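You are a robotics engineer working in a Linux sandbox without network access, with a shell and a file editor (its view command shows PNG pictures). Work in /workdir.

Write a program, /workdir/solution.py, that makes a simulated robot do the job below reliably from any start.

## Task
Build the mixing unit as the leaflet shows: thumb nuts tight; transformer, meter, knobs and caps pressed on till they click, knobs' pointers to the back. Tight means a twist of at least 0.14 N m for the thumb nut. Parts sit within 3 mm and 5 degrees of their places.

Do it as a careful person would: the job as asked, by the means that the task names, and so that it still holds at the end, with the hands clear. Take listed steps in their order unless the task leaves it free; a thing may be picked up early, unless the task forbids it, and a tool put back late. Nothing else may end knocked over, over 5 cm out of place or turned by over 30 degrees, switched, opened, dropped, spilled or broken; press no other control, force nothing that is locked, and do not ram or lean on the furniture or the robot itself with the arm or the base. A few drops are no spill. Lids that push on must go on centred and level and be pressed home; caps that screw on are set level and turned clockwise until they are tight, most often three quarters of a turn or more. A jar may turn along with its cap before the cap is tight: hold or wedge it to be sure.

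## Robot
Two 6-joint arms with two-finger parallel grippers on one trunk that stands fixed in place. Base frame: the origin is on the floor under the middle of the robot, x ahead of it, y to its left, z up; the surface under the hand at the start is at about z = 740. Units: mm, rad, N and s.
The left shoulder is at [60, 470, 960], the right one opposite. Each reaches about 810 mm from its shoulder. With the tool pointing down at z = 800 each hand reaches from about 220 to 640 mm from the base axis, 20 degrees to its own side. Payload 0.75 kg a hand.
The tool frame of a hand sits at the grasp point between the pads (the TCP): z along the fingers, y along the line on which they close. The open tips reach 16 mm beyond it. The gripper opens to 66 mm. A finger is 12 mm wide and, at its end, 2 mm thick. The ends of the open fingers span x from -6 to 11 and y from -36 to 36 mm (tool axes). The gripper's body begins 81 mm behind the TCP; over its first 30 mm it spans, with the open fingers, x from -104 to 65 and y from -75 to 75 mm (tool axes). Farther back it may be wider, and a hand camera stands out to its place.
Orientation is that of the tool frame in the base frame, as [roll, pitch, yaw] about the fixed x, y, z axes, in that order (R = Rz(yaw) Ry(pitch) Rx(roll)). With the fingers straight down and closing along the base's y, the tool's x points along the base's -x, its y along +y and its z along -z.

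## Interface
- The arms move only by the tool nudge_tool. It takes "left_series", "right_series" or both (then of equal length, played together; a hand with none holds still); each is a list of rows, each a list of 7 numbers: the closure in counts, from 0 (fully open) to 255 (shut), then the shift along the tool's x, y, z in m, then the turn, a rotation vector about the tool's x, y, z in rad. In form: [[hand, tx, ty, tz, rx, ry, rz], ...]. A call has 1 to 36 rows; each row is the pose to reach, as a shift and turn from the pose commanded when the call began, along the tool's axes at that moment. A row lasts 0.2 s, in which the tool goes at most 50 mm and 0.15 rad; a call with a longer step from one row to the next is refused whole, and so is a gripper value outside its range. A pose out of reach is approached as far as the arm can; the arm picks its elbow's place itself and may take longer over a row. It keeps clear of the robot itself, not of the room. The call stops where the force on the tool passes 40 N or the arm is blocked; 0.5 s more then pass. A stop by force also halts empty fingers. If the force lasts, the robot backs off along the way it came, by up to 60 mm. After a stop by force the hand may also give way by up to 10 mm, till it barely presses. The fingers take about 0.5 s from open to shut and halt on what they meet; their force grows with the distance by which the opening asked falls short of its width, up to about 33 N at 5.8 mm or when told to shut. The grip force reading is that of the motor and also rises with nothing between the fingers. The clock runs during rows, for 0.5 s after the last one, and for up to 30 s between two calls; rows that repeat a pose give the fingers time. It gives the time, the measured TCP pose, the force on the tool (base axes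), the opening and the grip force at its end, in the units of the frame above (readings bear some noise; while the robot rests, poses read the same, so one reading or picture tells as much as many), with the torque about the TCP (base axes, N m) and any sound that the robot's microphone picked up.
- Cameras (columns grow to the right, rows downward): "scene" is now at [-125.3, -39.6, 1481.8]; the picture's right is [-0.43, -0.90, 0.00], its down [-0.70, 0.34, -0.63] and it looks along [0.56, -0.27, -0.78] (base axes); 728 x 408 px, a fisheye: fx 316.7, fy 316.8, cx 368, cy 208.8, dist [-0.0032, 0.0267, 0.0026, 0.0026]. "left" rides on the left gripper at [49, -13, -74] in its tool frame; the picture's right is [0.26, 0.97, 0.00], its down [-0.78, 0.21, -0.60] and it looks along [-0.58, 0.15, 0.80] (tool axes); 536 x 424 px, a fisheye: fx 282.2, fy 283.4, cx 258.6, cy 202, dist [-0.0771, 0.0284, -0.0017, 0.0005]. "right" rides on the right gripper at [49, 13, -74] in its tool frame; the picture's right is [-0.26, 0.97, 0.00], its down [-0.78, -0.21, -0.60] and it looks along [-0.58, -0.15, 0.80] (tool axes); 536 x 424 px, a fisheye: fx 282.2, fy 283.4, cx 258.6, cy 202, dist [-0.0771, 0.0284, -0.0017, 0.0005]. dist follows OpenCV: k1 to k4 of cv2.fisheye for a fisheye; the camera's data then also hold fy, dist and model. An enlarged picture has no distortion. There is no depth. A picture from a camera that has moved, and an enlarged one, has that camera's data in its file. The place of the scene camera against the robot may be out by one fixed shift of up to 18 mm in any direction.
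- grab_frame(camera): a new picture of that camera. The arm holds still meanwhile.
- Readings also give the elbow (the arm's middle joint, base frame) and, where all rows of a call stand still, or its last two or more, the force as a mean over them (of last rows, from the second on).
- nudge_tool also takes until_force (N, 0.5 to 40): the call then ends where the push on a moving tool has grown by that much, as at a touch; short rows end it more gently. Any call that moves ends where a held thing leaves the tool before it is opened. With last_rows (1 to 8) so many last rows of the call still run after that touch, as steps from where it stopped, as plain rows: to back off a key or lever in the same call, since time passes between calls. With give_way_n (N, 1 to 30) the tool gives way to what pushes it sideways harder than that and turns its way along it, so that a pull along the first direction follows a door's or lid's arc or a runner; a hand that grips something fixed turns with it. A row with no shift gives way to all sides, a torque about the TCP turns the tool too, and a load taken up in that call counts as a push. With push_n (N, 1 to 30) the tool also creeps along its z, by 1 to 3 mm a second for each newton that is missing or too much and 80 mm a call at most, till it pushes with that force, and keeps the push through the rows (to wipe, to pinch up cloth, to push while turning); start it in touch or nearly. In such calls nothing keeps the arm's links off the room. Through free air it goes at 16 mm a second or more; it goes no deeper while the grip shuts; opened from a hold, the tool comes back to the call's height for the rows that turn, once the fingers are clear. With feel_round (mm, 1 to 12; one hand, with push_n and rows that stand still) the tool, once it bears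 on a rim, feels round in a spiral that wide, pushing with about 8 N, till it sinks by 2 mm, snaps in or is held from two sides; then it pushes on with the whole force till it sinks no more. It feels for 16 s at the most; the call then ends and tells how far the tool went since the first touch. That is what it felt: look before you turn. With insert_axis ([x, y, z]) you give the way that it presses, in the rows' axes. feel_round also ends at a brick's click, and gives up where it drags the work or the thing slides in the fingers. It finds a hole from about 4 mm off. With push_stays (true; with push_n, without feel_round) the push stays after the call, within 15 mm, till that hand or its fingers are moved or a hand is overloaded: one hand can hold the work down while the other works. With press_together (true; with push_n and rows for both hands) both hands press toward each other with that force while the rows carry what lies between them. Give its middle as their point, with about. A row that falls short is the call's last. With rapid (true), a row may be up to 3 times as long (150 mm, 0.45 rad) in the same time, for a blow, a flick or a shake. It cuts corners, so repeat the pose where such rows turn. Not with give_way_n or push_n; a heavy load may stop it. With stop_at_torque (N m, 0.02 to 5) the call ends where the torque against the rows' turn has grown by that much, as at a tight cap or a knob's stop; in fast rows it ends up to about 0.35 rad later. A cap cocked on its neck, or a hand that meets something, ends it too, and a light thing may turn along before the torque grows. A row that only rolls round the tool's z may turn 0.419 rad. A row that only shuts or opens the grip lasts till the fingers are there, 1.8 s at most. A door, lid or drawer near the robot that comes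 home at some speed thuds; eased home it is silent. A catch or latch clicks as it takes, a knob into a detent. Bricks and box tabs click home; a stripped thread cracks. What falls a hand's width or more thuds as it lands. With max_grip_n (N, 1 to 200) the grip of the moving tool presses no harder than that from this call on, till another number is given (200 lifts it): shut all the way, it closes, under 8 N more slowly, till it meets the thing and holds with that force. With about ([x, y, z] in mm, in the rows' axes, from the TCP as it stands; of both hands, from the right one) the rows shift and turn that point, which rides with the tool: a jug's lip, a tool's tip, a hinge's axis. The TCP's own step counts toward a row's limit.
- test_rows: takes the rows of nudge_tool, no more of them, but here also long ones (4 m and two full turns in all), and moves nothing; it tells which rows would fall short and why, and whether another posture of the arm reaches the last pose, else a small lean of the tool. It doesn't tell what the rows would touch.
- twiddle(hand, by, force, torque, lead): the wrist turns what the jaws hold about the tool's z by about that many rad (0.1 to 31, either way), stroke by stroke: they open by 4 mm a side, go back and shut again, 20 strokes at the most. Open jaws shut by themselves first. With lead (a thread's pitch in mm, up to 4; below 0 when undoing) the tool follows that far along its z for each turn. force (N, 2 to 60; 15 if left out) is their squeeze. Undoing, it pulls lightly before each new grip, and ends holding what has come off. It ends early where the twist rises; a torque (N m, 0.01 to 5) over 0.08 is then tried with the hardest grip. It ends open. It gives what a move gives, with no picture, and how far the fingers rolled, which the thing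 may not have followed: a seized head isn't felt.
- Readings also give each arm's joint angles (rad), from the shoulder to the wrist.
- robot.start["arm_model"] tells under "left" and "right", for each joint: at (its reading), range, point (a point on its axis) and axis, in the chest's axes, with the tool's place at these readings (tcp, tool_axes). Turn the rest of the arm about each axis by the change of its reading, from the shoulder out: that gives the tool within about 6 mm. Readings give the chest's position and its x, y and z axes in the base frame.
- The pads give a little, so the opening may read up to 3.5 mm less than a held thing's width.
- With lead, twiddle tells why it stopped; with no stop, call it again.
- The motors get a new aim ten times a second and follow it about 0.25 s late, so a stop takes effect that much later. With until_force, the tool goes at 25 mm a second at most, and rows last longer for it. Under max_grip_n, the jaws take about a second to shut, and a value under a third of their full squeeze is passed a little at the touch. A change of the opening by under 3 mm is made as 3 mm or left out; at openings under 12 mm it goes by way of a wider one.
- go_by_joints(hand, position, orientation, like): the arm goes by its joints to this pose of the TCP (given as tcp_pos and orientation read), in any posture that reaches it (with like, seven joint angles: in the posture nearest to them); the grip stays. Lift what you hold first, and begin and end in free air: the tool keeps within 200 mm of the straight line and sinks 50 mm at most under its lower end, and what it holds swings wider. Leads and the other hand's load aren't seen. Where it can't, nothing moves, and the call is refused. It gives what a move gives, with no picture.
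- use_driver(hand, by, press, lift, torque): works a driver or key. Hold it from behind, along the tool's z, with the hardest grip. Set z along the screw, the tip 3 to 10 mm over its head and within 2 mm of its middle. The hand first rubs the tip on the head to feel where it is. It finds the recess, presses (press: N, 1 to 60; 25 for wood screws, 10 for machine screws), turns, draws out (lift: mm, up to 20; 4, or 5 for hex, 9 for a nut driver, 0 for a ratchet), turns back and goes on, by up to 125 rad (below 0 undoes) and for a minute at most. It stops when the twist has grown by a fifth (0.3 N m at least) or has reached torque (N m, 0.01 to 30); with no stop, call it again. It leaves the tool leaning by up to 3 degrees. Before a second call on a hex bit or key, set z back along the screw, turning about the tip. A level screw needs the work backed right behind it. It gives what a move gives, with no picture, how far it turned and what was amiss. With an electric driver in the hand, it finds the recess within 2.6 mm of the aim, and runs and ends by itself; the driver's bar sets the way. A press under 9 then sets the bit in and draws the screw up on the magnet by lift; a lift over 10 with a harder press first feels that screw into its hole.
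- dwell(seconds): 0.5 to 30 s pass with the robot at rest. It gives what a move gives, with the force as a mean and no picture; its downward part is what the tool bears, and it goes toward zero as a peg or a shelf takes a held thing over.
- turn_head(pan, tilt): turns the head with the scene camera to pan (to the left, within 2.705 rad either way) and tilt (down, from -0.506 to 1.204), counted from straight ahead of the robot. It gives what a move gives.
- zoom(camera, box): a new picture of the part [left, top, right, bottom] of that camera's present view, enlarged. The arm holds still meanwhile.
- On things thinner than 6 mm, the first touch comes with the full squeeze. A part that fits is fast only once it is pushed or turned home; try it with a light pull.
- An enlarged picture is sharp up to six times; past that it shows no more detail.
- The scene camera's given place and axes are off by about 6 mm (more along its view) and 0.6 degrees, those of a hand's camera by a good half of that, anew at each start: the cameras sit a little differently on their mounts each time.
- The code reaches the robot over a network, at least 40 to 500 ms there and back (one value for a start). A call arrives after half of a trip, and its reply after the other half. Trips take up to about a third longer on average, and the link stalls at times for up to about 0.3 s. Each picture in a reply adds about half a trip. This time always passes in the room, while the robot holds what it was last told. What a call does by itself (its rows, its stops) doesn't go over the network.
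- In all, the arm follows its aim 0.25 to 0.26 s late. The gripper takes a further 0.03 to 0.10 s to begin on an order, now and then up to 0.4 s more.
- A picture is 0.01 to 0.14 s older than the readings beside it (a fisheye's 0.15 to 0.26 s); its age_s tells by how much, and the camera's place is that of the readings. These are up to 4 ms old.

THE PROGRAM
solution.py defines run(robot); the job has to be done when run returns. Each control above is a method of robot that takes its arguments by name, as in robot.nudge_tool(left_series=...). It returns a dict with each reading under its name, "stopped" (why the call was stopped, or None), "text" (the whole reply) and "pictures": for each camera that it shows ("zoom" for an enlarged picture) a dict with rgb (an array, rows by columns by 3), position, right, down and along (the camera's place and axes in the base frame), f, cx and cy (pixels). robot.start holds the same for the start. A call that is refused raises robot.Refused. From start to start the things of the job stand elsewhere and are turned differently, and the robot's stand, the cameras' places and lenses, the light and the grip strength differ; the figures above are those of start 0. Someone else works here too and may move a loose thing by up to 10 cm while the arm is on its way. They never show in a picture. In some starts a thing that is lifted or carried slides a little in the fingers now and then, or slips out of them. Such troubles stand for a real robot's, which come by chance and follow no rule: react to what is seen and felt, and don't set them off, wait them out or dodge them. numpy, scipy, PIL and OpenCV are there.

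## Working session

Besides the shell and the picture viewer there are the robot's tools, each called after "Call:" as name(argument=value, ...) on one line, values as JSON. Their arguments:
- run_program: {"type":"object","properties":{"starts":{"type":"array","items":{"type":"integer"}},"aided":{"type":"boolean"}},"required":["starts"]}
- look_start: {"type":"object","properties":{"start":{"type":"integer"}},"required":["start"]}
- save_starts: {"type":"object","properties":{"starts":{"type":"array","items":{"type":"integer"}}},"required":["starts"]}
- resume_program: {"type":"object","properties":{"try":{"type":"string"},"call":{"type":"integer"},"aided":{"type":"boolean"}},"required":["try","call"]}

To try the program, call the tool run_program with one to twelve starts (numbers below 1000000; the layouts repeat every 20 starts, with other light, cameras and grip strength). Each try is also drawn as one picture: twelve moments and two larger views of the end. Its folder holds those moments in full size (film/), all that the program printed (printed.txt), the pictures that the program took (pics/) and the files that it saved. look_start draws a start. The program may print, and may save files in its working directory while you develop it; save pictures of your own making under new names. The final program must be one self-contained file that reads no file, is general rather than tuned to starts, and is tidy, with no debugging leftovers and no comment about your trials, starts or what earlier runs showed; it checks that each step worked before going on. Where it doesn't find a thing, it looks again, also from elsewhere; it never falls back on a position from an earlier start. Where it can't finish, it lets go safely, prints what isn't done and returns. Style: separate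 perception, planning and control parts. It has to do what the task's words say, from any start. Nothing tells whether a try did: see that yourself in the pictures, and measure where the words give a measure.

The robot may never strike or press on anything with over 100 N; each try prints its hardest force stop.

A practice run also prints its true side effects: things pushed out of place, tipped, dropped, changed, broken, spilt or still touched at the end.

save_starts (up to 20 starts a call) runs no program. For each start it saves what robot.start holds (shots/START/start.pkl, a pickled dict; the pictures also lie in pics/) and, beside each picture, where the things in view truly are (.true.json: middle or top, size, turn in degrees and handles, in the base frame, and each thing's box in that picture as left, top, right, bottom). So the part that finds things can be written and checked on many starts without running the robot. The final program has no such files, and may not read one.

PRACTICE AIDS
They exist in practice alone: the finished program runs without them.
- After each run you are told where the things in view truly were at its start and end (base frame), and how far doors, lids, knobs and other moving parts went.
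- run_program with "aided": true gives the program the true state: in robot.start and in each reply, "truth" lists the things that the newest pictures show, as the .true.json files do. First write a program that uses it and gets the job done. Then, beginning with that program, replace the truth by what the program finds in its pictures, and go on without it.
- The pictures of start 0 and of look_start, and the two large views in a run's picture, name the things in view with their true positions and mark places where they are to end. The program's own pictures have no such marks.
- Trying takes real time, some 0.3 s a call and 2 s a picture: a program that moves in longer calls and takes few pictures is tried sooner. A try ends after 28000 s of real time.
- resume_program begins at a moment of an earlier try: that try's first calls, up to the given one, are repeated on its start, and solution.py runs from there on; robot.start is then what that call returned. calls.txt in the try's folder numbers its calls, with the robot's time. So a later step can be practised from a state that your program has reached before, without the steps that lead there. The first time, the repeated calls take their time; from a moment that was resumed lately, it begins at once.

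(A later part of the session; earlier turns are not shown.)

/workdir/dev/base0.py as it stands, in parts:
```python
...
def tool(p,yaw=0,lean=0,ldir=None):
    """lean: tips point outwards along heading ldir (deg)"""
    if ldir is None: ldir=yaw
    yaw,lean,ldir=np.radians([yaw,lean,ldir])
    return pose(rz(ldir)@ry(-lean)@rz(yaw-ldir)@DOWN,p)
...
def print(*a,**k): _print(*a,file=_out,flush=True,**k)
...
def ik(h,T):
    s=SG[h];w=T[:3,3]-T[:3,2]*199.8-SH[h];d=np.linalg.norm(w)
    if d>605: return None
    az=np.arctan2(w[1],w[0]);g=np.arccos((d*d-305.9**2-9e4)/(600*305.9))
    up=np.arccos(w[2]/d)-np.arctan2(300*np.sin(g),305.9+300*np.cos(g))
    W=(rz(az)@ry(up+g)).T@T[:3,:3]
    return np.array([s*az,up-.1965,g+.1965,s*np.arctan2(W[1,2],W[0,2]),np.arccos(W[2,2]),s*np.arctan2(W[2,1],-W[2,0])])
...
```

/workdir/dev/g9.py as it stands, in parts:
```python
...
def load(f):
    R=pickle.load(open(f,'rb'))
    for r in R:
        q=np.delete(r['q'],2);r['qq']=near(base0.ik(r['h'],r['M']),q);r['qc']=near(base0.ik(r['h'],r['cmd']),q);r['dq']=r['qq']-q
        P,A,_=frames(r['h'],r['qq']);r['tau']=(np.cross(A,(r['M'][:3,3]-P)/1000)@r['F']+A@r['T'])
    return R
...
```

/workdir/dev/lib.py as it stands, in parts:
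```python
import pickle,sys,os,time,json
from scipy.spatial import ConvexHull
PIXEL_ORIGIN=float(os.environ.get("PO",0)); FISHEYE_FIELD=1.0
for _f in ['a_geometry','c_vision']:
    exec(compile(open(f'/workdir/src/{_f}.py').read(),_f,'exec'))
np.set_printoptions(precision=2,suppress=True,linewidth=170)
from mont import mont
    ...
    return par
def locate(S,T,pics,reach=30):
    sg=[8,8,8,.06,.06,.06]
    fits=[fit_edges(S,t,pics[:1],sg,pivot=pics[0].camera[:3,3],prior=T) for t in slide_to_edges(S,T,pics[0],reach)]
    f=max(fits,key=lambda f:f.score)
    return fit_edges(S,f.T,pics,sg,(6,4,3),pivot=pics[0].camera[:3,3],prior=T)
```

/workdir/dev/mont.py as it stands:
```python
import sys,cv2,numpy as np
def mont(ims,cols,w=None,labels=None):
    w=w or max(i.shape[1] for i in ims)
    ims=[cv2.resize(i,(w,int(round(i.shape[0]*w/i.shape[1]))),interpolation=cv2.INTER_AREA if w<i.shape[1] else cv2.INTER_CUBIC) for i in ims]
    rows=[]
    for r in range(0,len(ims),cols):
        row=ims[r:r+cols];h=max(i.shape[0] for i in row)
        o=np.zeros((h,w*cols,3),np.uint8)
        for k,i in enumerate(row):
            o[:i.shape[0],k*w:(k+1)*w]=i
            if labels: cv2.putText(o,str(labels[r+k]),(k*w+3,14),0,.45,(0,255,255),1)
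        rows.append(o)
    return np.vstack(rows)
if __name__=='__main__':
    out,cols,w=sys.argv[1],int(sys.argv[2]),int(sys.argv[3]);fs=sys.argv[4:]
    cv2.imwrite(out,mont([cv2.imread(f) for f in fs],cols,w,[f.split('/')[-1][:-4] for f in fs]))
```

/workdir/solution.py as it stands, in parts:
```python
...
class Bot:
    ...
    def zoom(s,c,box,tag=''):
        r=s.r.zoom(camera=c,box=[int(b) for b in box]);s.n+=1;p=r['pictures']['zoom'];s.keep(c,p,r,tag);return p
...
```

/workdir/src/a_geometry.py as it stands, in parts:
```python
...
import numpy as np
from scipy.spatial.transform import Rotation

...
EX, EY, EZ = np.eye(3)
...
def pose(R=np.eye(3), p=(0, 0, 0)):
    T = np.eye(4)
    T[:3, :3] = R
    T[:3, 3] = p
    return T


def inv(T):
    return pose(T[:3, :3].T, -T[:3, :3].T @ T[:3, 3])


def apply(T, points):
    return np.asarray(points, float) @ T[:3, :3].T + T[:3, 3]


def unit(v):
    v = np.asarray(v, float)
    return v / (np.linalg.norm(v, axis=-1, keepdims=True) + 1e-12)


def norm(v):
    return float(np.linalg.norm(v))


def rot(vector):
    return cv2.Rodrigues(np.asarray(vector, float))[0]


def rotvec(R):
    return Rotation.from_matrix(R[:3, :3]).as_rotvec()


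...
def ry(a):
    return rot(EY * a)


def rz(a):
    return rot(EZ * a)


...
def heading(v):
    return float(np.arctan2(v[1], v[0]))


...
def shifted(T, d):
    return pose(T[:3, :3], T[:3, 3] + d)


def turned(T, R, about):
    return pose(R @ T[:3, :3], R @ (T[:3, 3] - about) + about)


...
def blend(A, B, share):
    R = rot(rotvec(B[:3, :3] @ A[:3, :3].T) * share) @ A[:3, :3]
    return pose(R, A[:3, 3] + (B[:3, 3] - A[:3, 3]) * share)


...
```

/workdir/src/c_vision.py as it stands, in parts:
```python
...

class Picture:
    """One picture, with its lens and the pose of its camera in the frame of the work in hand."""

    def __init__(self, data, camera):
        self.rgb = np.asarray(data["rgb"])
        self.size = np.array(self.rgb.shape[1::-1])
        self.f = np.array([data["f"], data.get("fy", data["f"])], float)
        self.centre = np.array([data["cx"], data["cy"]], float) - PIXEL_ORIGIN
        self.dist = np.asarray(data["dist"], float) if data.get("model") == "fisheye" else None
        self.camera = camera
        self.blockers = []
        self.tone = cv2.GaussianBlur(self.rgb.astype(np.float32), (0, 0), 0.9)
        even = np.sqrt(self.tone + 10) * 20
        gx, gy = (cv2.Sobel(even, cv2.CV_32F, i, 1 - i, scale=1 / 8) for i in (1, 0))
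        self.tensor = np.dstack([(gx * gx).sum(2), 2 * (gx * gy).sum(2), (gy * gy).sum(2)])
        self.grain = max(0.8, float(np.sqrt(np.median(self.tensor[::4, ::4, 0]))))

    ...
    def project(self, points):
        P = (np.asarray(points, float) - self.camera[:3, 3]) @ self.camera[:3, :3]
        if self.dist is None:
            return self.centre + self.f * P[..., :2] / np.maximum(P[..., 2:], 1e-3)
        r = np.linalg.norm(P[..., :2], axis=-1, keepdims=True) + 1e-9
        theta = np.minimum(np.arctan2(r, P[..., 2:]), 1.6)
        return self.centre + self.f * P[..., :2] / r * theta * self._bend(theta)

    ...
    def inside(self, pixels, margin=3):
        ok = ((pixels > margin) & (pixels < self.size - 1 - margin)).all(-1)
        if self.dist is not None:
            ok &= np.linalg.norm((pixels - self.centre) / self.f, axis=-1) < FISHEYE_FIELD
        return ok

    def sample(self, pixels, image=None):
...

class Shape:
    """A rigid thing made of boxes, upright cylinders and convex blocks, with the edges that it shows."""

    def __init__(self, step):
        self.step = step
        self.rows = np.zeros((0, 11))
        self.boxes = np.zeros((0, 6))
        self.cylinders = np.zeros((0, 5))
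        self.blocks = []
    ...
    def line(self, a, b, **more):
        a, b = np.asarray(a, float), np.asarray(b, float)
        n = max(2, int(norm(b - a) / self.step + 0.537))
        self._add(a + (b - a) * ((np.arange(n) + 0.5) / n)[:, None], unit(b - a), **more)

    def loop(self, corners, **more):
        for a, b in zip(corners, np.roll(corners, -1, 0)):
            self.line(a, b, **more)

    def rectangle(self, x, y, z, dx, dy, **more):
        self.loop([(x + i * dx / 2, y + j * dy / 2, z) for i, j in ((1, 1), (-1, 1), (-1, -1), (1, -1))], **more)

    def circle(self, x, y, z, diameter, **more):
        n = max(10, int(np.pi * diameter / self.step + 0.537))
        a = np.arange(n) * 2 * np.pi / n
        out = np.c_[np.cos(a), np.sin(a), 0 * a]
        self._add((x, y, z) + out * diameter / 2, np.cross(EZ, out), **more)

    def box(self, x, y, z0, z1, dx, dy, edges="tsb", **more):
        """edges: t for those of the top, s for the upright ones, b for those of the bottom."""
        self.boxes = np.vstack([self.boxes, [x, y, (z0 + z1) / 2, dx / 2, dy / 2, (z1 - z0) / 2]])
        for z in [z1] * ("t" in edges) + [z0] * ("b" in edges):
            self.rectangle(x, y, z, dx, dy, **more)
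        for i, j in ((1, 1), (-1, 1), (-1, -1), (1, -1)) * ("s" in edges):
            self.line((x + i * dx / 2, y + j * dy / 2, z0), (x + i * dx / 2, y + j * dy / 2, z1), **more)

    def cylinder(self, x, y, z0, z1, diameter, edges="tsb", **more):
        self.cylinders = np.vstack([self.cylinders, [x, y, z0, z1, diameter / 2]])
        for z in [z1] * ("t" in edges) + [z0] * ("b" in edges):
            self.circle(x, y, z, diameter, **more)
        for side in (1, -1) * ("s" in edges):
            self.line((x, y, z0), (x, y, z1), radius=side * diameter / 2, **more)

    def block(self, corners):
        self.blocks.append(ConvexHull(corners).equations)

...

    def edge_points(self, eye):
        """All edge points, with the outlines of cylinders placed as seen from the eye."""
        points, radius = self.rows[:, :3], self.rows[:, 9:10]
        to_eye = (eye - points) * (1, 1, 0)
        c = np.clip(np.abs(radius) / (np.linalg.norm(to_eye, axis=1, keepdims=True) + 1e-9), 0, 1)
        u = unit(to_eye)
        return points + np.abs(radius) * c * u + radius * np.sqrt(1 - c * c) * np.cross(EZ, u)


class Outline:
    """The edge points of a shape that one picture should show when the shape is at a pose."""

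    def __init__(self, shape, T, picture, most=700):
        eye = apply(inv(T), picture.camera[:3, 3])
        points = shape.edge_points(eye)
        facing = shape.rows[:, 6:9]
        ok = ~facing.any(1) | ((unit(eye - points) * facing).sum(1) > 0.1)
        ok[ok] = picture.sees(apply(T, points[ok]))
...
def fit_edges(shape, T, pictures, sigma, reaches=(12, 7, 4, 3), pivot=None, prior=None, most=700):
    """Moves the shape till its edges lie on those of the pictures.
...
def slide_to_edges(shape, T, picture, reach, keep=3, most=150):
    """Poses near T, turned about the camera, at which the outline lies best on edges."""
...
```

```bash
cd /workdir; git init -q 2>/dev/null; printf 'runs/\nshots/\npics/\nstart0/\n__pycache__/\n*.pkl\n' > .gitignore; mv src/c_vision.py src/d_vision.py
python3 - <<'E'
import re
s=open('/workdir/src/d_vision.py').read()
i=s.index('class Shape:');j=s.index('class Outline:')
shape=s[i:j]
s=s[:i]+s[j:]
s=s.replace('''class Picture:''','''FISHEYE_FIELD = 1.0


class Picture:''').replace(' - PIXEL_ORIGIN','')
open('/workdir/src/d_vision.py','w').write(s)
shape=shape.replace('''    def edge_points(self, eye):''','''    def distance(self, points):
        """Distance of each point from the boxes and cylinders; it is negative inside them."""
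        b, c = self.boxes, self.cylinders
        P = points[:, None]
        beyond_box = np.abs(P - b[:, :3]) - b[:, 3:]
        beyond_cylinder = np.dstack([np.linalg.norm(P[..., :2] - c[:, :2], axis=2) - c[:, 4],
                                     np.maximum(c[:, 2] - P[..., 2], P[..., 2] - c[:, 3])])
        return np.hstack([np.linalg.norm(np.maximum(d, 0), axis=2) + np.minimum(d.max(2), 0)
                          for d in (beyond_box, beyond_cylinder)]).min(1)

    def edge_points(self, eye):''')
open('/workdir/src/b_shape.py','w').write(shape)
g=open('/workdir/src/a_geometry.py').read()
g=g.replace('from scipy.spatial.transform','from scipy.spatial import ConvexHull\nfrom scipy.spatial.transform')
g+='''def difference(A, B):
    """The shift and the turn, in base axes, that lead from pose B to pose A."""
    return np.r_[A[:3, 3] - B[:3, 3], rotvec(A[:3, :3] @ B[:3, :3].T)]


def twists(origins, axes, point):
    """How a point shifts and turns per unit of turn about each axis: one column an axis."""
    return np.c_[np.cross(axes, point - origins), axes].T


'''
open('/workdir/src/a_geometry.py','w').write(g)
E
cat > src/c_things.py <<'E'
# =====================================================================================
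# The kit, the hand and the workplace. In a thing's own frame x points to the back,
# y to the left and z up, from the middle of its underside.
# =====================================================================================

TABLE_TOP = 740.0
MAT_TOP = 748.0
MAT_SIZE = (330.0, 880.0)
CHANNELS = {"red": 80.0, "yellow": 44.0, "green": 8.0, "blue": -28.0}
GAIN_X = 22.0
MASTER_AT = (-40.0, -74.0)
METER_AT = (28.0, -74.0)
TRANSFORMER_AT = (58.0, 26.0)
FADER_X = -38.0
TANG_X = dict(zip(CHANNELS, (-46.7, -31.0, -53.0, -37.0)))
STUDS = [(77.0, 117.0), (-77.0, -117.0), (77.0, -117.0), (-77.0, 117.0)]
PEGS = [(66.0, 97.0), (66.0, -97.0), (-66.0, 97.0)]
POTS = [(GAIN_X, y) for y in CHANNELS.values()] + [MASTER_AT]
BOARD_LEVEL, PEG_TOP, PANEL_LEVEL, STUD_TOP = 8.0, 14.0, 40.0, 52.0
BOARD_THICKNESS, PANEL_THICKNESS = 1.6, 2.5
SHAFT_TOP, TANG_TOP = 46.5, 47.5


def mat_shape():
    s = Shape(8.0)
    s.box(0, 0, TABLE_TOP - MAT_TOP, 0, *MAT_SIZE, edges="t")
    return s


def case_shape():
    s = Shape(2.5)
    a, b, wall, top, floor = 89.7, 129.6, 2.3, 39.3, 2.6
    s.box(0, 0, 0, floor, 2 * a, 2 * b, edges="")
    for j in (1, -1):
        s.box(0, j * (b - wall / 2), 0, top, 2 * a, wall, edges="")
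        s.box(j * (a - wall / 2), 0, 0, top, wall, 2 * b, edges="")
        for i in (1, -1):
            s.line((i * a, j * b, 0), (i * a, j * b, top))
            s.cylinder(i * 66, j * 97, floor, BOARD_LEVEL, 11.7, edges="tb")
    for x, y in STUDS:
        s.cylinder(x, y, floor, PANEL_LEVEL, 10.3, edges="ts")
        s.cylinder(x, y, PANEL_LEVEL, STUD_TOP - 1, 4.9, edges="s")
        s.circle(x, y, STUD_TOP, 3.0)
    for x, y in PEGS:
        s.cylinder(x, y, BOARD_LEVEL, PEG_TOP - 1, 5.9, edges="s")
        s.circle(x, y, PEG_TOP, 5.0)
    s.rectangle(0, 0, top, 2 * a, 2 * b)
    s.rectangle(0, 0, top, 2 * (a - wall), 2 * (b - wall))
    s.rectangle(0, 0, floor, 2 * (a - wall), 2 * (b - wall), weight=0.3)
    s.rectangle(0, 0, 0.5, 2 * a, 2 * b, weight=0.3)
    s.loop([(-a - 0.3, y, z) for y, z in ((60, 13.1), (-60, 13.1), (-60, 28), (60, 28))], facing=-EX)
    return s


def board_shape():
    s = Shape(2.5)
    z = BOARD_THICKNESS
    s.box(0, 0, 0, z, 150, 210, edges="t")
    for x, y in PEGS:
        s.circle(x, y, z, 7.2, facing=EZ)
    for x, y in POTS:
        s.box(x, y, z, 16.6, 15.7, 15.7)
        s.cylinder(x, y, 16.6, 34.9, 8.1)
        s.cylinder(x, y, 34.9, SHAFT_TOP - 1, 5.7, edges="s")
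        s.circle(x, y, SHAFT_TOP, 3.7)
    for colour, y in CHANNELS.items():
        s.box(FADER_X, y, z, 18.6, 59.7, 11.7)
        s.box(TANG_X[colour], y, 18.6, 38.2, 9.0, 2.1, edges="ts")
        s.box(TANG_X[colour], y, 38.2, TANG_TOP, 4.2, 2.1, edges="ts")
        s.cylinder(4, y - 12, z, 11, 5.5)
    s.cylinder(*TRANSFORMER_AT, z, 8.4, 28.8, edges="tb")
    s.circle(*TRANSFORMER_AT, 8.4, 22.6)
    x, y = METER_AT
    a, b, wall, slit = 15.3, 19.3, 2.8, 5.1
    for j in (1, -1):
        s.box(x, y + j * (b - wall / 2), z, 9.1, 2 * a, wall, edges="")
        for i in (1, -1):
            s.box(x + i * (a - wall / 2), y + j * (b + slit) / 2, z, 9.1, wall, b - slit, edges="")
        for level in (z, 9.1):
            s.loop([(x + u, y + j * v, level) for u, v in (
                (a, slit), (a, b), (-a, b), (-a, slit), (wall - a, slit), (wall - a, b - wall),
                (a - wall, b - wall), (a - wall, slit))])
    return s


def panel_shape():
    s = Shape(2.5)
    z = PANEL_THICKNESS
    s.box(0, 0, 0, z, 180, 260, edges="t")
    for x, y in STUDS:
        s.circle(x, y, z, 5.9, facing=EZ)
    for x, y in POTS:
        s.circle(x, y, z, 10.2, facing=EZ)
    for y in CHANNELS.values():
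        s.rectangle(-40, y, z, 51.8, 4.6, facing=EZ)
        s.rectangle(50.4, y - 0.27, z, 14, 28, facing=EZ)
        s.rectangle(-75.75, y - 0.27, z, 8.3, 28, facing=EZ)
    s.rectangle(*METER_AT, z, 26.5, 34.5, facing=EZ)
    for y in (117, -117):
        s.box(0, y, 28.5, 36.5, 72, 8, edges="")
        for x in (32, -32):
            s.cylinder(x, y, z, 28.5, 8, edges="s")
    return s


def room_shape():
    """The table, the door jamb on its left and the leaflet, in the frame of the mat."""
    s = Shape(1.0)
    s.box(0, 0, -500, TABLE_TOP - MAT_TOP, 2000, 2000, edges="")
    s.box(0, 0, -500, 0, *MAT_SIZE, edges="")
    s.box(465, 640, -500, 1500, 1000, 168, edges="")
    s.box(270, 0, 0, 215, 200, 340, edges="")
    return s


def stand_shape():
    s = Shape(1.0)
    s.box(-200, 0, 0, 835, 790, 1400, edges="")
    return s


MAT, CASE, BOARD, PANEL = mat_shape(), case_shape(), board_shape(), panel_shape()
ROOM, STAND = room_shape(), stand_shape()

TIP = 17.5
FULL_OPENING = 66.0


def finger_point(side, opening, x, z, outward=0.0):
    """A point on or behind the inner face of a finger, in the tool's frame."""
    return np.array([x - 0.75 + 0.0043 * z, side * (opening / 2 + 0.14 + 0.099 * (16 - z) + 0.008 * x + outward), z])


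def finger_blocks(side, opening):
    """The corners of two convex blocks that enclose a finger."""
    tip = [(9.1, TIP, 0), (-1, TIP, 0), (9.1, TIP, 1.6), (-1, TIP, 1.6)]
    waist = [(18.3, -30, 0), (-17.6, -30, 0), (18.3, -30, 18.4), (-17.6, -30, 12)]
    root = [(28, -46, 0), (28, -46, 18), (-25, -50, 0), (22, -81, 0), (22, -81, 18), (-25, -81, 0), (-25, -81, 18)]
    return [np.array([finger_point(side, opening, *c) for c in corners]) for corners in (tip + waist, waist + root)]


def fingers_shape(opening):
    s = Shape(1.0)
    for side in (1, -1):
        def at(*place):
            return finger_point(side, opening, *place)
        inward = -side * EY
        s.line(at(9.09, 17.97), at(-1, 17.88), facing=inward)
        s.line(at(-1, 17.88), at(-24.5, -50), facing=inward)
        s.line(at(2.82, 0.1), at(-13.8, -48), facing=inward)
        s.line(at(2.82, 0.1), at(9.9, -36), facing=inward)
        s.line(at(9.09, 17.97), at(18.3, -30), facing=inward, weight=0.3)
        s.line(at(9.09, 17.97, 1.57), at(15.54, -15.6, 13.35), weight=0.5)
    return s


def hand_shape(opening):
    """What the hand hides from its own camera."""
    s = Shape(1.0)
    for side in (1, -1):
        for corners in finger_blocks(side, opening):
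            s.block(corners)
    s.box(-45, 0, -130, -72, 130, 150, edges="")
    return s


E
cat > src/f_kinematics.py <<'E'
# =====================================================================================
# The arm's geometry, and the calibration that tells where a hand truly is
# =====================================================================================

UPPER_ARM, FOREARM, HAND, ELBOW_OFFSET = 305.9, 300.0, 199.8, 0.1965
JOINT_RANGE = np.array([[-3.054, 3.054], [-1.815, 1.222], [0.035, 3.107],
                        [-3.054, 3.054], [-1.833, 2.199], [-3.054, 3.054]])
DOWN = np.diag([-1.0, 1.0, -1.0])


def tool_axes(yaw, lean=0.0, towards=0.0):
    """Fingers down and turned by yaw, then leaned so that the tips point towards a heading."""
    return rz(towards) @ ry(-lean) @ rz(yaw - towards) @ DOWN


class Linkage:
    """The joints of one arm, as its readings have them."""

    def __init__(self, name):
        self.sense = 1 if name == "right" else -1
        self.shoulder = np.array([60.0, -470.0 * self.sense, 960.0])

    def frames(self, q):
        """A point on each joint's axis, the axes, and the pose of the tool."""
        s = self.sense
        waist = rz(s * q[0])
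        elbow = self.shoulder + waist @ ry(q[1] + ELBOW_OFFSET)[:, 2] * UPPER_ARM
        forearm = waist @ ry(q[1] + q[2])
        wrist = elbow + forearm[:, 2] * FOREARM
        hand = forearm @ rz(s * q[3]) @ ry(q[4])
        origins = np.array([self.shoulder, self.shoulder, elbow, wrist, wrist, wrist])
        axes = np.array([s * EZ, waist[:, 1], waist[:, 1], s * forearm[:, 2], hand[:, 1], s * hand[:, 2]])
        return origins, axes, pose(hand @ rz(s * q[5]), wrist + hand[:, 2] * HAND)

    def forward(self, q):
        return self.frames(q)[2]

    def wrist_offset(self, T):
        return T[:3, 3] - T[:3, 2] * HAND - self.shoulder

    def inverse(self, T):
        """The joint angles for a pose; one out of reach gets the stretched arm."""
        w = self.wrist_offset(T)
        d = norm(w)
        bend = np.arccos(np.clip((d * d - UPPER_ARM ** 2 - FOREARM ** 2) / (2 * UPPER_ARM * FOREARM), -1, 1))
        rise = np.arccos(w[2] / d) - np.arctan2(FOREARM * np.sin(bend), UPPER_ARM + FOREARM * np.cos(bend))
        W = (rz(heading(w)) @ ry(rise + bend)).T @ T[:3, :3]
        s = self.sense
        return np.array([s * heading(w), rise - ELBOW_OFFSET, bend + ELBOW_OFFSET, s * heading(W[:, 2]),
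                         np.arccos(np.clip(W[2, 2], -1, 1)), s * np.arctan2(W[2, 1], -W[2, 0])])

    def weight_levers(self, q):
        """About the torque, in N m, that the arm's own weight puts on each joint."""
        origins, axes, T = self.frames(q)
        masses = [(0.8, origins[1:3].mean(0), 2), (0.9, origins[2:4].mean(0), 3), (0.9, apply(T, (-15, 0, -110)), 6)]
        return sum(-9.81e-3 * mass * twists(origins, axes, centre)[2] * (np.arange(6) < joints)
                   for mass, centre, joints in masses)


class Calibration:
    """The errors between an arm's readings and the truth: of its foot, its joints, its sag and its hand."""

    SPREAD = np.r_[[8, 8, 5], [0.01] * 3, [0.01, 0.015, 0.015, 0.03, 0.04, 0.04],
                   [1e-6, 0.001, 0.002, 0.01, 0.01, 1e-6], [3, 3, 2], [0.03] * 3]

    def __init__(self, linkage):
        self.linkage = linkage
        self.errors = np.zeros(len(self.SPREAD))

    def true_pose(self, q, errors=None):
        foot, offsets, sag, hand = (self.errors if errors is None else errors).reshape(4, 6)
        T = self.linkage.forward(q + offsets + sag * self.linkage.weight_levers(q)) @ pose(rot(hand[3:]), hand[:3])
        return shifted(turned(T, rot(foot[3:]), self.linkage.shoulder), foot[:3])

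    def joints_for(self, T):
        read = T
        for _ in range(3):
            q = self.linkage.inverse(read)
            read = self.linkage.forward(q) @ inv(self.true_pose(q)) @ T
        return self.linkage.inverse(read)

    def learn(self, sightings, camera_in_tool):
        """Fits the errors to pairs of joint angles and true camera poses; gives each pair's misfit in mm."""
        def misfits(errors):
            return np.array([difference(self.true_pose(q, errors) @ camera_in_tool, camera)
                             for q, camera in sightings]) * (1, 1, 1, 250, 250, 250)

        for scale in (np.inf, 10, 4, 2):
            r = misfits(self.errors)
            J = np.stack([(misfits(self.errors + d) - r).ravel() * 1e3 for d in np.diag(self.SPREAD) * 1e-3], 1)
            w = np.repeat(4 / (1 + (r ** 2).sum(1) / scale ** 2), 6)
            self.errors -= self.SPREAD * np.linalg.solve(J.T @ (J * w[:, None]) + np.eye(J.shape[1]),
                                                         J.T @ (w * r.ravel()) + self.errors / self.SPREAD)
        return np.linalg.norm(misfits(self.errors), axis=1)


E
cat > dev/build.py <<'E'
"""build.py [dev tail files...] : concatenates src/*.py (+ tails) into solution.py"""
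import glob,sys
parts=[open(f).read().rstrip('\n') for f in sorted(glob.glob('/workdir/src/*.py'))+sys.argv[1:]]
open('/workdir/solution.py','w').write('\n\n\n'.join(parts)+'\n')
E
python3 - <<'E'
s=open('/workdir/dev/lib.py').read()
a=s.index('from scipy.spatial import');b=s.index('np.set_printoptions')
s=s[:a]+'''import glob
for _f in sorted(glob.glob('/workdir/src/*.py')):
    exec(compile(open(_f).read(),_f,'exec'))
'''+s[b:s.index('def locate')]
open('/workdir/dev/lib.py','w').write(s)
E
cd dev; python3 -c "
from lib import *
import base0
L=Linkage('left');T=pose(tool_axes(-.5,.3,1),(350,100,800));q=L.inverse(T);print(q,base0.ik('left',T),difference(L.forward(q),T),L.weight_levers(q))
c=Calibration(L);c.errors=np.random.randn(24)*c.SPREAD;t=time.time();q=c.joints_for(T);print(time.time()-t,difference(c.true_pose(q),T))
t=time.time();c.true_pose(q);print(time.time()-t)
"
```

```text
[ 1.02  0.7   1.43 -0.29  1.16  0.66] [ 1.02  0.7   1.43 -0.29  1.16  0.66] [-0.  0.  0.  0.  0. -0.] [ 0.    8.53  3.37  0.23 -0.03 -0.04]
0.0010061264038085938 [-0. -0.  0.  0.  0. -0.]
0.0002346038818359375
```

```bash
cd /workdir; cat >> src/d_vision.py <<'E'
def locate(shape, T, pictures, sigma, reach=10, rolls=(0.0,), pivot=None):
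    """The best fit of a shape that lies within about reach pixels of T in the first picture."""
    first = pictures[0]
    view = unit(T[:3, 3] - first.camera[:3, 3])
    fits = [fit_edges(shape, start, [first], sigma, (7, 4, 3), pivot, T, most=300) for roll in rolls
            for start in slide_to_edges(shape, turned(T, rot(view * roll), T[:3, 3]), first, reach, keep=2)]
    return fit_edges(shape, max(fits, key=lambda f: f.score).T, pictures, sigma, (6, 4, 3), pivot, T)


def rectangles_in(picture, level, size, around, span, keep=4, cell=3.0):
    """Level poses at which a rectangle of this size has edges along all of its sides."""
    n = int(span / cell)
    steps = np.arange(-n, n + 1) * cell
    plan = np.dstack([*np.meshgrid(steps + around[0], steps + around[1]), np.full((len(steps),) * 2, level)])
    pixels = picture.project(plan)
    view = np.sqrt(picture.sample(pixels) + 10).astype(np.float32)
    valid = picture.inside(pixels)[..., None]
    gx, gy = (cv2.Sobel(view, cv2.CV_32F, i, 1 - i) * valid for i in (1, 0))
    tensor = np.dstack([(gx * gx).sum(2), 2 * (gx * gy).sum(2), (gy * gy).sum(2)])
    a, b = (int(round(side / cell / 2)) for side in size)
    found = []
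    for yaw in np.arange(-np.pi / 2, np.pi / 2, min(2.0 / max(a, b), 3 * DEG)):
        c, s = np.cos(yaw), np.sin(yaw)
        spin = cv2.getRotationMatrix2D((n, n), yaw / DEG, 1)
        t = cv2.warpAffine(tensor, spin, tensor.shape[:2])
        excess = t @ np.float32([c * c - s * s, 2 * c * s, s * s - c * c])
        ends, sides = (np.minimum(np.sqrt(np.maximum(sign * excess, 0)), 4.0) for sign in (1, -1))
        ends, sides = cv2.blur(ends, (3, 2 * b)), cv2.blur(sides, (2 * a, 3))
        score = np.sqrt(np.maximum([np.roll(ends, a, 1), np.roll(ends, -a, 1),
                                    np.roll(sides, b, 0), np.roll(sides, -b, 0)], 0)).sum(0)
        row, column = np.unravel_index(score.argmax(), score.shape)
        found.append((score.max(), pose(rz(yaw), rz(yaw) @ (steps[column], steps[row], 0) + (*around[:2], level))))
    poses = []
    for _, T in sorted(found, key=lambda item: -item[0]):
        if all(gap(T, other)[0] > 15 or gap(T, other)[1] > 0.2 for other in poses):
            poses.append(T)
    return poses[:keep]


E
cat > src/h_control.py <<'E'
# =====================================================================================
# Control: moving one soft arm to true poses
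# =====================================================================================

STIFFNESS = np.array([90.0, 330.0, 300.0, 25.0, 130.0, 10.0])
ROW_SHIFT, ROW_TURN, MOST_ROWS = 48.0, 0.14, 36


class Arm:
    """One arm with its hand. Its joints stop short of their aims, so each move allows for that lag."""

    def __init__(self, robot, name):
        self.robot, self.name = robot, name
        self.linkage = Linkage(name)
        self.calibration = Calibration(self.linkage)
        self.reply = robot.start
        self.read = self.aim = self._read_pose()
        self.closure = 0
        self.trim = np.zeros((2, 6))
        self.clicks = 0

    def reading(self, key):
        return self.reply[f"{self.name}_{key}"]

    def _read_pose(self):
        return pose(Rotation.from_euler("xyz", self.reading("orientation")).as_matrix(), self.reading("tcp_pos"))

    def _take(self, reply, aim):
        """Notes a reply; gives whether the call ran to its end."""
        self.reply = reply
        self.read = self._read_pose()
        self.aim = self.read if reply["stopped"] or aim is None else aim
        self.clicks += "click" in reply["text"].lower()
        return not reply["stopped"]

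    @property
    def joints(self):
        return self.linkage.inverse(self.read)

    @property
    def tool(self):
        return self.calibration.true_pose(self.joints)

    @property
    def opening(self):
        return self.reading("opening")

    def lag(self, q, way):
        """Where each joint comes to rest against its aim when it moves this way (1, -1, or 0 for unknown)."""
        reach = norm(self.linkage.wrist_offset(self.linkage.forward(q))[:2])
        middle = np.array([0, 4.5 + 0.0335 * reach, 5, 0, 0, 0]) * 1e-3
        friction = np.array([2.2, 4.5 + 0.018 * reach, 7, 4, 6, 3.5]) * 1e-3
        return middle - way * friction + ((1 + way) * self.trim[0] + (1 - way) * self.trim[1]) / 2

    def send(self, aims, **options):
        """Runs rows to these commanded poses, with more rows where a step is too long."""
        path = [self.aim]
        for T in aims:
            shift, turn = gap(T, path[-1])
            n = int(max(shift / ROW_SHIFT, turn / ROW_TURN)) + 1
            path += [blend(path[-1], T, k / n) for k in range(1, n + 1)]
        for first in range(1, len(path), MOST_ROWS):
            chunk = path[first:first + MOST_ROWS]
            rows = [[int(self.closure), *(D[:3, 3] / 1000).tolist(), *rotvec(D).tolist()]
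                    for D in inv(self.aim) @ np.array(chunk)]
            if not self._take(self.robot.nudge_tool(**{f"{self.name}_series": rows}, **options), chunk[-1]):
                return False
        return True

    def swing(self, q):
        """Goes through free air by the joints."""
        way = np.tanh((q - self.joints) / 0.05)
        aim = self.linkage.forward(q - self.lag(q, way))
        return self._take(self.robot.go_by_joints(
            hand=self.name, position=aim[:3, 3].tolist(),
            orientation=Rotation.from_matrix(aim[:3, :3]).as_euler("xyz").tolist(),
            like=np.insert(q, 2, 0.0).tolist()), aim)

    def follow(self, path, slack=np.full(6, 1e-3), extra=0.0, learn=True, **options):
        """Leads the joints along a path; a joint with less than its slack to go keeps its aim."""
        last = self.joints
        lag = last - self.linkage.inverse(self.aim)
        aims = []
        way = np.zeros(6)
        for q in path:
            moves = np.abs(q - last) > slack / len(path)
            way = np.where(moves, np.sign(q - last), way)
            before, lag = lag, np.where(moves, self.lag(q, way), lag)
            if not aims and np.abs(lag - before).max() > 0.008:
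                aims.append(last - lag)
            aims.append(q - lag + extra * (way != 0))
            last = q
        done = self.send([self.linkage.forward(q) for q in aims + aims[-1:]], **options)
        if done and learn:
            miss = self.joints - last
            self.trim = np.clip(self.trim + 0.7 * miss * np.array([way > 0, way < 0]), -0.03, 0.03)
        return done

    def glide(self, T, stride=25.0, tilt=0.008, point=(0, 0, 12), **options):
        """Goes straight to a true pose. The wrist may stay off by tilt; the given point of the tool may not."""
        start, q = self.tool, self.joints
        shift, turn = gap(T, start)
        shares = np.linspace(0, 1, int(max(shift / stride, turn * 250 / stride)) + 2)[1:]
        path = np.array([self.calibration.joints_for(blend(start, T, share)) for share in shares])
        spared = (q - path[-1])[3:] * (np.abs(q - path[-1])[3:] < tilt * np.array([1, 0.4, 1]))
        origins, axes, read = self.linkage.frames(path[-1])
        J = twists(origins, axes, apply(read, point))[:3]
        made_up = np.linalg.solve(J[:, :3].T @ J[:, :3] + 100 * np.eye(3), -J[:, :3].T @ J[:, 3:] @ spared)
        path += shares[:, None] * np.r_[made_up, spared]
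        return self.follow(path, np.array([0.5, 1.2, 0.8, 1, 1, 1]) * 1e-3, **options)

    def miss(self, T, point=(0, 0, 12)):
        """How far a point of the tool is from where it is at pose T."""
        return apply(self.tool, point) - apply(T, point)

    def descend(self, T, heights, **options):
        """Comes down on a true pose by way of these heights over it, setting itself right at each."""
        return all(self.glide(shifted(T, EZ * height), **options) for height in heights)

    def open_to(self, opening):
        self.closure = int(np.clip(round(255 * (1 - opening / FULL_OPENING)), 0, 255))
        return self.send([self.aim] * 3)

    def shut(self):
        self.open_to(0.0)
        return self.opening


E
cat > src/g_cameras.py <<'E'
# =====================================================================================
# Perception: the cameras, and where they truly are
# =====================================================================================


def given_pose(data):
    u, _, v = np.linalg.svd(np.c_[data["right"], data["down"], data["along"]])
    return pose(u @ v, data["position"])


class Camera:
    """The scene camera. Its correction turns the pose that the robot gives for it into the true one."""

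    def __init__(self, robot, name):
        self.robot, self.name = robot, name
        self.correction = np.eye(4)
        self.blockers = []

    def _picture(self, data):
        picture = Picture(data, self.correction @ given_pose(data))
        picture.blockers = list(self.blockers)
        return picture

    def _grab(self):
        return self.robot.grab_frame(camera=self.name)["pictures"][self.name]

    def wide(self):
        return self._picture(self._grab())

    def enlarged(self, wide, point, width):
        """The surroundings of a point in the newest wide picture, about width mm across."""
        half = max(width / 2 / norm(point - wide.camera[:3, 3]) * wide.f[0], 30)
        centre = np.clip(wide.project(point), 20, wide.size - 20)
        box = np.r_[np.maximum(centre - half, 0), np.minimum(centre + half, wide.size - 1)]
        return self._picture(self.robot.zoom(camera=self.name, box=box.astype(int).tolist())["pictures"]["zoom"])

    def correct(self, change, pictures):
        self.correction = change @ self.correction
        for picture in pictures:
            picture.camera = change @ picture.camera


class HandCamera(Camera):
    """The camera on a hand. It finds its own place on the hand from the fingers in its picture."""

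    def __init__(self, robot, arm):
        super().__init__(robot, arm.name)
        self.arm = arm
        self.given_mount = inv(arm.read) @ given_pose(robot.start["pictures"][arm.name])
        self.mount = self.given_mount

    def _grab(self):
        for _ in range(3):
            data = super()._grab()
            read = given_pose(data) @ inv(self.given_mount)
            moved = gap(read, self.arm.read)[0]
            self.arm.read = read
            if moved < 0.8:
                break
        tool = self.arm.tool
        self.correction = tool @ self.mount @ inv(given_pose(data))
        self.blockers = [(hand_shape(self.arm.opening), tool, 1.0)]
        return data

    def finger_view(self):
        """Pictures of the fingers in the frame of the tool, with the opening."""
        wide = self.wide()
        tool = self.arm.tool
        pictures = [wide, self.enlarged(wide, apply(tool, (0, 0, 0)), 40 + self.arm.opening)]
        for picture in pictures:
            picture.camera, picture.blockers = inv(tool) @ picture.camera, []
        return fingers_shape(self.arm.opening), pictures

    def find_mount(self, views):
        """Sets the mount from views of the fingers; gives how well they fit."""
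        eye = self.mount[:3, 3]
        sigma = [4, 4, 4, 0.01, 0.01, 0.01]
        shape, pictures = views[0]
        along = unit(-eye)
        T = max((fit_edges(shape, start, pictures[:1], sigma, (9, 6, 4, 3), eye, np.eye(4))
                 for depth in (-7, -2.5, 2.5, 7)
                 for start in slide_to_edges(shape, pose(p=along * depth), pictures[0], 30)),
                key=lambda f: f.score).T
        fits = [fit_edges(shape, T, pictures, sigma, (8, 5, 3), eye, np.eye(4)) for shape, pictures in views]
        weights = [np.linalg.inv(f.covariance) for f in fits]
        mean = np.linalg.solve(sum(weights), sum(w @ difference(f.T @ pose(p=eye), pose(p=eye))
                                                 for w, f in zip(weights, fits)))
        self.mount = inv(shifted(turned(np.eye(4), rot(mean[3:]), eye), mean[:3])) @ self.mount
        return min(f.score for f in fits)


E
cat > dev/tail.py <<'E'
# ---- dev harness ----
import pickle, time, sys, os, io, traceback
np.set_printoptions(precision=2, suppress=True, linewidth=170)
_out = open('out.txt', 'w')
T0 = time.time()
def log(*a):
    import builtins
    builtins.print(f'[{RB.n if RB else 0} {time.time()-T0:.0f}s]', *a, file=_out, flush=True)
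RB = None
class Rob:
    def __init__(s, r):
        s.r = r; s.start = r.start; s.Refused = r.Refused; s.n = 0; s.truth = {}; s.note(r.start); s.shots = []
    def note(s, reply):
        s.lasttruth = reply.get('truth') or getattr(s, 'lasttruth', [])
    def __getattr__(s, k):
        f = getattr(s.r, k)
        def call(**kw):
            s.n += 1
            r = f(**kw); s.note(r)
            ex = [l for l in r['text'].split('\n') if not l.startswith(('left', 'right', 'chest', 'head', 't:', 'stops so', 'every row'))]
            if ex and k not in ('grab_frame', 'zoom'): log('   >>', k, ' | '.join(ex)[:400])
            return r
        return call
def wrapped(robot):
    global RB
    RB = Rob(robot); return RB
def truth(name): return [t for t in RB.lasttruth if t['name'] == name]
def dump(name, obj): pickle.dump(obj, open(name, 'wb'))
def plain(p): return dict(rgb=p.rgb, f=p.f[0], fy=p.f[1], cx=p.centre[0], cy=p.centre[1], dist=p.dist, model='fisheye' if p.dist is not None else None, camera=p.camera.copy())
def overlay(p, items, name):
    im = np.ascontiguousarray(p.rgb[..., ::-1]).copy()
    for k, (shape, T) in enumerate(items):
        for u in Outline(shape, T, p, 3000).pixels: cv2.circle(im, (int(u[0]*16), int(u[1]*16)), 9, [(255,0,255),(0,255,255),(255,255,0)][k%3], -1, cv2.LINE_AA, 4)
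    cv2.imwrite(name, im)
def _known():
    g = globals(); d = {k: v for k, v in g.items() if isinstance(v, type) and v.__module__ == Shape.__module__ or (k.isupper() and type(v).__name__ in ('Shape', 'Kind'))}
    d['ROBOT'] = RB; return d
def checkpoint(name, obj):
    ids = {id(v): k for k, v in _known().items()}
    class P(pickle.Pickler):
        def persistent_id(s, o): return ids.get(id(o))
    with open(name + '.ck', 'wb') as f: P(f).dump((RB.n, obj))
    log('CHECKPOINT', name, 'call', RB.n)
def restore(path):
    d = _known()
    class U(pickle.Unpickler):
        def persistent_load(s, k): return d[k]
    RB.n, obj = U(open(path, 'rb')).load(); return obj
E
cat > dev/e6.py <<'E'
def park(arm):
    q = arm.joints; s = arm.linkage.shoulder
    for az in (arm.linkage.sense * q[0], -60 * DEG):
        arm.swing(arm.linkage.inverse(pose(tool_axes(az), s + rz(az) @ (185, 0, 40))))
def run(robot):
    robot = wrapped(robot)
    arms = {h: Arm(robot, h) for h in ('left', 'right')}; cams = {h: HandCamera(robot, arms[h]) for h in arms}; scene = Camera(robot, 'scene')
    keep = {}
    for h in arms:
        views = []
        for o in (46, 30, 14):
            arms[h].open_to(o); views.append(cams[h].finger_view())
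        keep[h] = [(arms[h].opening, [plain(p) for p in v[1]]) for v in views]
        t = time.process_time(); sc = cams[h].find_mount(views); log(h, 'mount', sc, difference(cams[h].mount, cams[h].given_mount) * [1,1,1,1e3,1e3,1e3], time.process_time() - t)
        park(arms[h])
    wide = scene.wide(); keep['wide'] = plain(wide); keep['truth'] = robot.lasttruth
    t = time.process_time()
    cands = rectangles_in(wide, MAT_TOP, MAT_SIZE, (450, -250), 750, cell=5.0)
    fits = [locate(MAT, T, [wide], [15,15,15,.015,.015,.05], 4) for T in cands]; f = max(fits, key=lambda f: f.score)
    log('mat', [round(f.score, 2) for f in fits], f.T[:3, 3], rotvec(f.T), time.process_time() - t)
    tiles = [scene.enlarged(wide, apply(f.T, (-20, y, 0)), 400) for y in (-350, -100, 150, 400)]
    keep['tiles'] = [plain(p) for p in tiles]; keep['mat'] = f.T
    dump('keep.pkl', keep)
E
python3 dev/build.py dev/tail.py dev/e6.py; python3 -m py_compile solution.py; sed -n 1,3p start0/pics/000_left.json | cut -c1-400
```

```text
{"position": [296.0, 72.7, 1069.2], "right": [-0.2563, 0.9666, 0.0048], "down": [0.779, 0.2036, 0.593], "along": [0.5722, 0.1558, -0.8052], "f": 282.2, "cx": 258.6, "cy": 202.0, "fy": 283.4, "dist": [-0.0771, 0.0284, -0.0017, 0.0005], "model": "fisheye", "age_s": 0.211}
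```

Call:
run_program(starts=[0,26,11], aided=true)

```text
start 0: the program ran to its end; ended at 25 s after 27 calls; force stops 0; side effects: none; picture: runs/009_start0/film.png
truly, at the start (base frame, mm): circuit board middle [534.0, -43.0, 771.0], turned -90.0 degrees; mixing unit panel middle [529.0, -648.0, 766.0], turned -90.0 degrees; copper transformer middle [417.0, -36.0, 760.0], turned 88.0 degrees; level meter middle [297.0, 103.0, 757.0], turned -176.0 degrees; gain knob middle [349.0, -784.0, 756.0], turned -118.0 degrees; fader cap middle [309.0, -694.0, 755.0], turned 131.0 degrees; thumb nut middle [348.0, 78.0, 754.0], turned 77.0 degrees; gain knob middle [350.0, -646.0, 756.0], turned -29.0 degrees; fader cap middle [340.0, -536.0, 755.0], turned -75.0 degrees; thumb nut middle [318.0, -101.0, 754.0], turned -154.0 degrees; gain knob middle [307.0, -810.0, 750.0], turned 0.0 degrees; fader cap middle [416.0, -797.0, 752.0], turned -160.0 degrees; thumb nut middle [405.0, 90.0, 754.0], turned -175.0 degrees; gain knob middle [391.0, -692.0, 756.0], turned 2.0 degrees; fader cap middle [297.0, -589.0, 755.0], turned -91.0 degrees; thumb nut middle [375.0, 37.0, 754.0], turned 69.0 degrees
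truly, at the end (base frame, mm): circuit board middle [534.0, -43.0, 771.0], turned -90.0 degrees; mixing unit panel middle [529.0, -648.0, 766.0], turned -90.0 degrees; copper transformer middle [417.0, -36.0, 760.0], turned 88.0 degrees; level meter middle [297.0, 103.0, 757.0], turned -176.0 degrees; fader cap middle [309.0, -694.0, 755.0], turned 131.0 degrees; thumb nut middle [348.0, 78.0, 754.0], turned 77.0 degrees; gain knob middle [350.0, -646.0, 756.0], turned -29.0 degrees; fader cap middle [340.0, -536.0, 755.0], turned -75.0 degrees; thumb nut middle [318.0, -101.0, 754.0], turned -154.0 degrees; thumb nut middle [405.0, 90.0, 754.0], turned -175.0 degrees; gain knob middle [391.0, -692.0, 756.0], turned 2.0 degrees; fader cap middle [297.0, -589.0, 755.0], turned -91.0 degrees; thumb nut middle [375.0, 37.0, 754.0], turned 69.0 degrees; master knob middle [401.0, -146.0, 756.0], turned -156.0 degrees

start 26: the program ran to its end; ended at 23 s after 27 calls; force stops 0; side effects: none; picture: runs/009_start26/film.png
truly, at the start (base frame, mm): circuit board middle [534.0, -43.0, 771.0], turned -90.0 degrees; mixing unit panel middle [529.0, -648.0, 766.0], turned -90.0 degrees; copper transformer middle [296.0, -14.0, 760.0], turned 95.0 degrees; level meter middle [445.0, 99.0, 758.0], turned -153.0 degrees; gain knob middle [270.0, -790.0, 750.0], turned 113.0 degrees; fader cap middle [379.0, -658.0, 755.0], turned -107.0 degrees; thumb nut middle [424.0, -54.0, 754.0], turned 115.0 degrees; gain knob middle [389.0, -533.0, 756.0], turned -98.0 degrees; fader cap middle [404.0, -776.0, 755.0], turned 10.0 degrees; thumb nut middle [510.0, 103.0, 750.0], turned 178.0 degrees; gain knob middle [303.0, -677.0, 756.0], turned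 69.0 degrees; fader cap middle [384.0, -727.0, 755.0], turned -124.0 degrees; thumb nut middle [372.0, -57.0, 754.0], turned -65.0 degrees; gain knob middle [340.0, -604.0, 756.0], turned -128.0 degrees; fader cap middle [294.0, -544.0, 755.0], turned 129.0 degrees; thumb nut middle [381.0, 52.0, 754.0], turned 46.0 degrees
truly, at the end (base frame, mm): circuit board middle [534.0, -43.0, 771.0], turned -90.0 degrees; mixing unit panel middle [529.0, -648.0, 766.0], turned -90.0 degrees; copper transformer middle [296.0, -14.0, 760.0], turned 95.0 degrees; level meter middle [445.0, 99.0, 758.0], turned -153.0 degrees; fader cap middle [379.0, -658.0, 755.0], turned -107.0 degrees; thumb nut middle [424.0, -54.0, 754.0], turned 115.0 degrees; gain knob middle [389.0, -533.0, 756.0], turned -98.0 degrees; thumb nut middle [510.0, 103.0, 750.0], turned 178.0 degrees; gain knob middle [303.0, -677.0, 756.0], turned 69.0 degrees; thumb nut middle [372.0, -57.0, 754.0], turned -65.0 degrees; gain knob middle [340.0, -604.0, 756.0], turned -128.0 degrees; fader cap middle [294.0, -544.0, 755.0], turned 129.0 degrees; thumb nut middle [381.0, 52.0, 754.0], turned 46.0 degrees; master knob middle [386.0, -176.0, 756.0], turned 62.0 degrees

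start 11: the program ran to its end; ended at 21 s after 27 calls; force stops 0; side effects: none; picture: runs/009_start11/film.png
truly, at the start (base frame, mm): circuit board middle [484.0, 107.0, 771.0], turned -90.0 degrees; mixing unit panel middle [479.0, -498.0, 766.0], turned -90.0 degrees; copper transformer middle [371.0, 195.0, 760.0], turned 11.0 degrees; level meter middle [372.0, 119.0, 760.0], turned -35.0 degrees; gain knob middle [265.0, -655.0, 750.0], turned -174.0 degrees; fader cap middle [306.0, -643.0, 754.0], turned 40.0 degrees; thumb nut middle [414.0, 251.0, 749.0], turned 55.0 degrees; gain knob middle [346.0, -572.0, 756.0], turned 150.0 degrees; fader cap middle [312.0, -506.0, 755.0], turned -111.0 degrees; thumb nut middle [323.0, 103.0, 754.0], turned -12.0 degrees; gain knob middle [269.0, -558.0, 756.0], turned 170.0 degrees; fader cap middle [264.0, -596.0, 755.0], turned -107.0 degrees; thumb nut middle [293.0, 176.0, 754.0], turned -54.0 degrees; gain knob middle [264.0, -511.0, 756.0], turned -114.0 degrees; fader cap middle [349.0, -469.0, 755.0], turned -107.0 degrees; thumb nut middle [300.0, 259.0, 750.0], turned 8.0 degrees
truly, at the end (base frame, mm): circuit board middle [484.0, 107.0, 771.0], turned -90.0 degrees; mixing unit panel middle [479.0, -498.0, 766.0], turned -90.0 degrees; copper transformer middle [371.0, 195.0, 760.0], turned 11.0 degrees; level meter middle [372.0, 119.0, 760.0], turned -35.0 degrees; gain knob middle [265.0, -655.0, 750.0], turned -174.0 degrees; fader cap middle [306.0, -643.0, 754.0], turned 40.0 degrees; thumb nut middle [414.0, 251.0, 749.0], turned 55.0 degrees; gain knob middle [346.0, -572.0, 756.0], turned 150.0 degrees; fader cap middle [312.0, -506.0, 755.0], turned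 -111.0 degrees; thumb nut middle [323.0, 103.0, 754.0], turned -12.0 degrees; gain knob middle [269.0, -558.0, 756.0], turned 170.0 degrees; fader cap middle [264.0, -596.0, 755.0], turned -107.0 degrees; thumb nut middle [293.0, 176.0, 754.0], turned -54.0 degrees; gain knob middle [264.0, -511.0, 756.0], turned -114.0 degrees; fader cap middle [349.0, -469.0, 755.0], turned -107.0 degrees; thumb nut middle [300.0, 259.0, 750.0], turned 8.0 degrees
```

```bash
cd /workdir; tail -n 5 runs/009_*/out.txt; cat >> dev/lib.py <<'E'
def unplain(d): return Picture(d,d['camera'])
E
cd dev; python3 - <<'E'
from lib import *
ims=[]
for r in('009_start26','009_start11'):
    k=pickle.load(open(f'../runs/{r}/keep.pkl','rb'))
    ims+=[np.ascontiguousarray(k['tiles'][i]['rgb'][...,::-1]) for i in(3,0)]
ims.append(np.ascontiguousarray(k['wide']['rgb'][...,::-1]))
cv2.imwrite('/tmp/r11.png',mont(ims[:4]+ims[4:],3,520))
E
```

```text
==> runs/009_start0/out.txt <==
[9 7s] left mount 0.9364656006252509 [-8.52  1.52  6.32  6.54  7.37 -1.39] 0.28234284200000004
[20 16s] right mount 0.8796744562596805 [ 0.9   1.85 -2.62 -0.89 11.07  1.87] 0.32176983400000003
[23 19s] mat [0.94, 0.65, 0.87, 0.59] [ 452.25 -355.26  755.28] [-0.   -0.05  0.01] 0.45444719199999994

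==> runs/009_start11/out.txt <==
[9 6s] left mount 0.9599174550556534 [ 0.26 -0.91 -2.57  2.3   6.11 -0.73] 0.305284484
[20 14s] right mount 0.874492353184091 [ 0.01 -0.06  1.72 -0.49 10.14  1.61] 0.311735329
[23 18s] mat [0.93, 0.72, 0.71, 0.76] [ 409.68 -201.23  755.07] [ 0.03 -0.03  0.02] 0.4582100600000001

==> runs/009_start26/out.txt <==
[9 8s] left mount 0.8778458781968086 [ 0.29 -3.11  3.12  8.4   4.41 -7.59] 0.291652687
[20 16s] right mount 0.8886094033839442 [ 2.37 -0.21 -5.9   1.65 -3.54 -3.37] 0.314875357
[23 19s] mat [0.95, 0.61, 0.58, 0.45] [ 470.05 -353.57  754.55] [-0.   -0.06  0.  ] 0.4522690220000001
```

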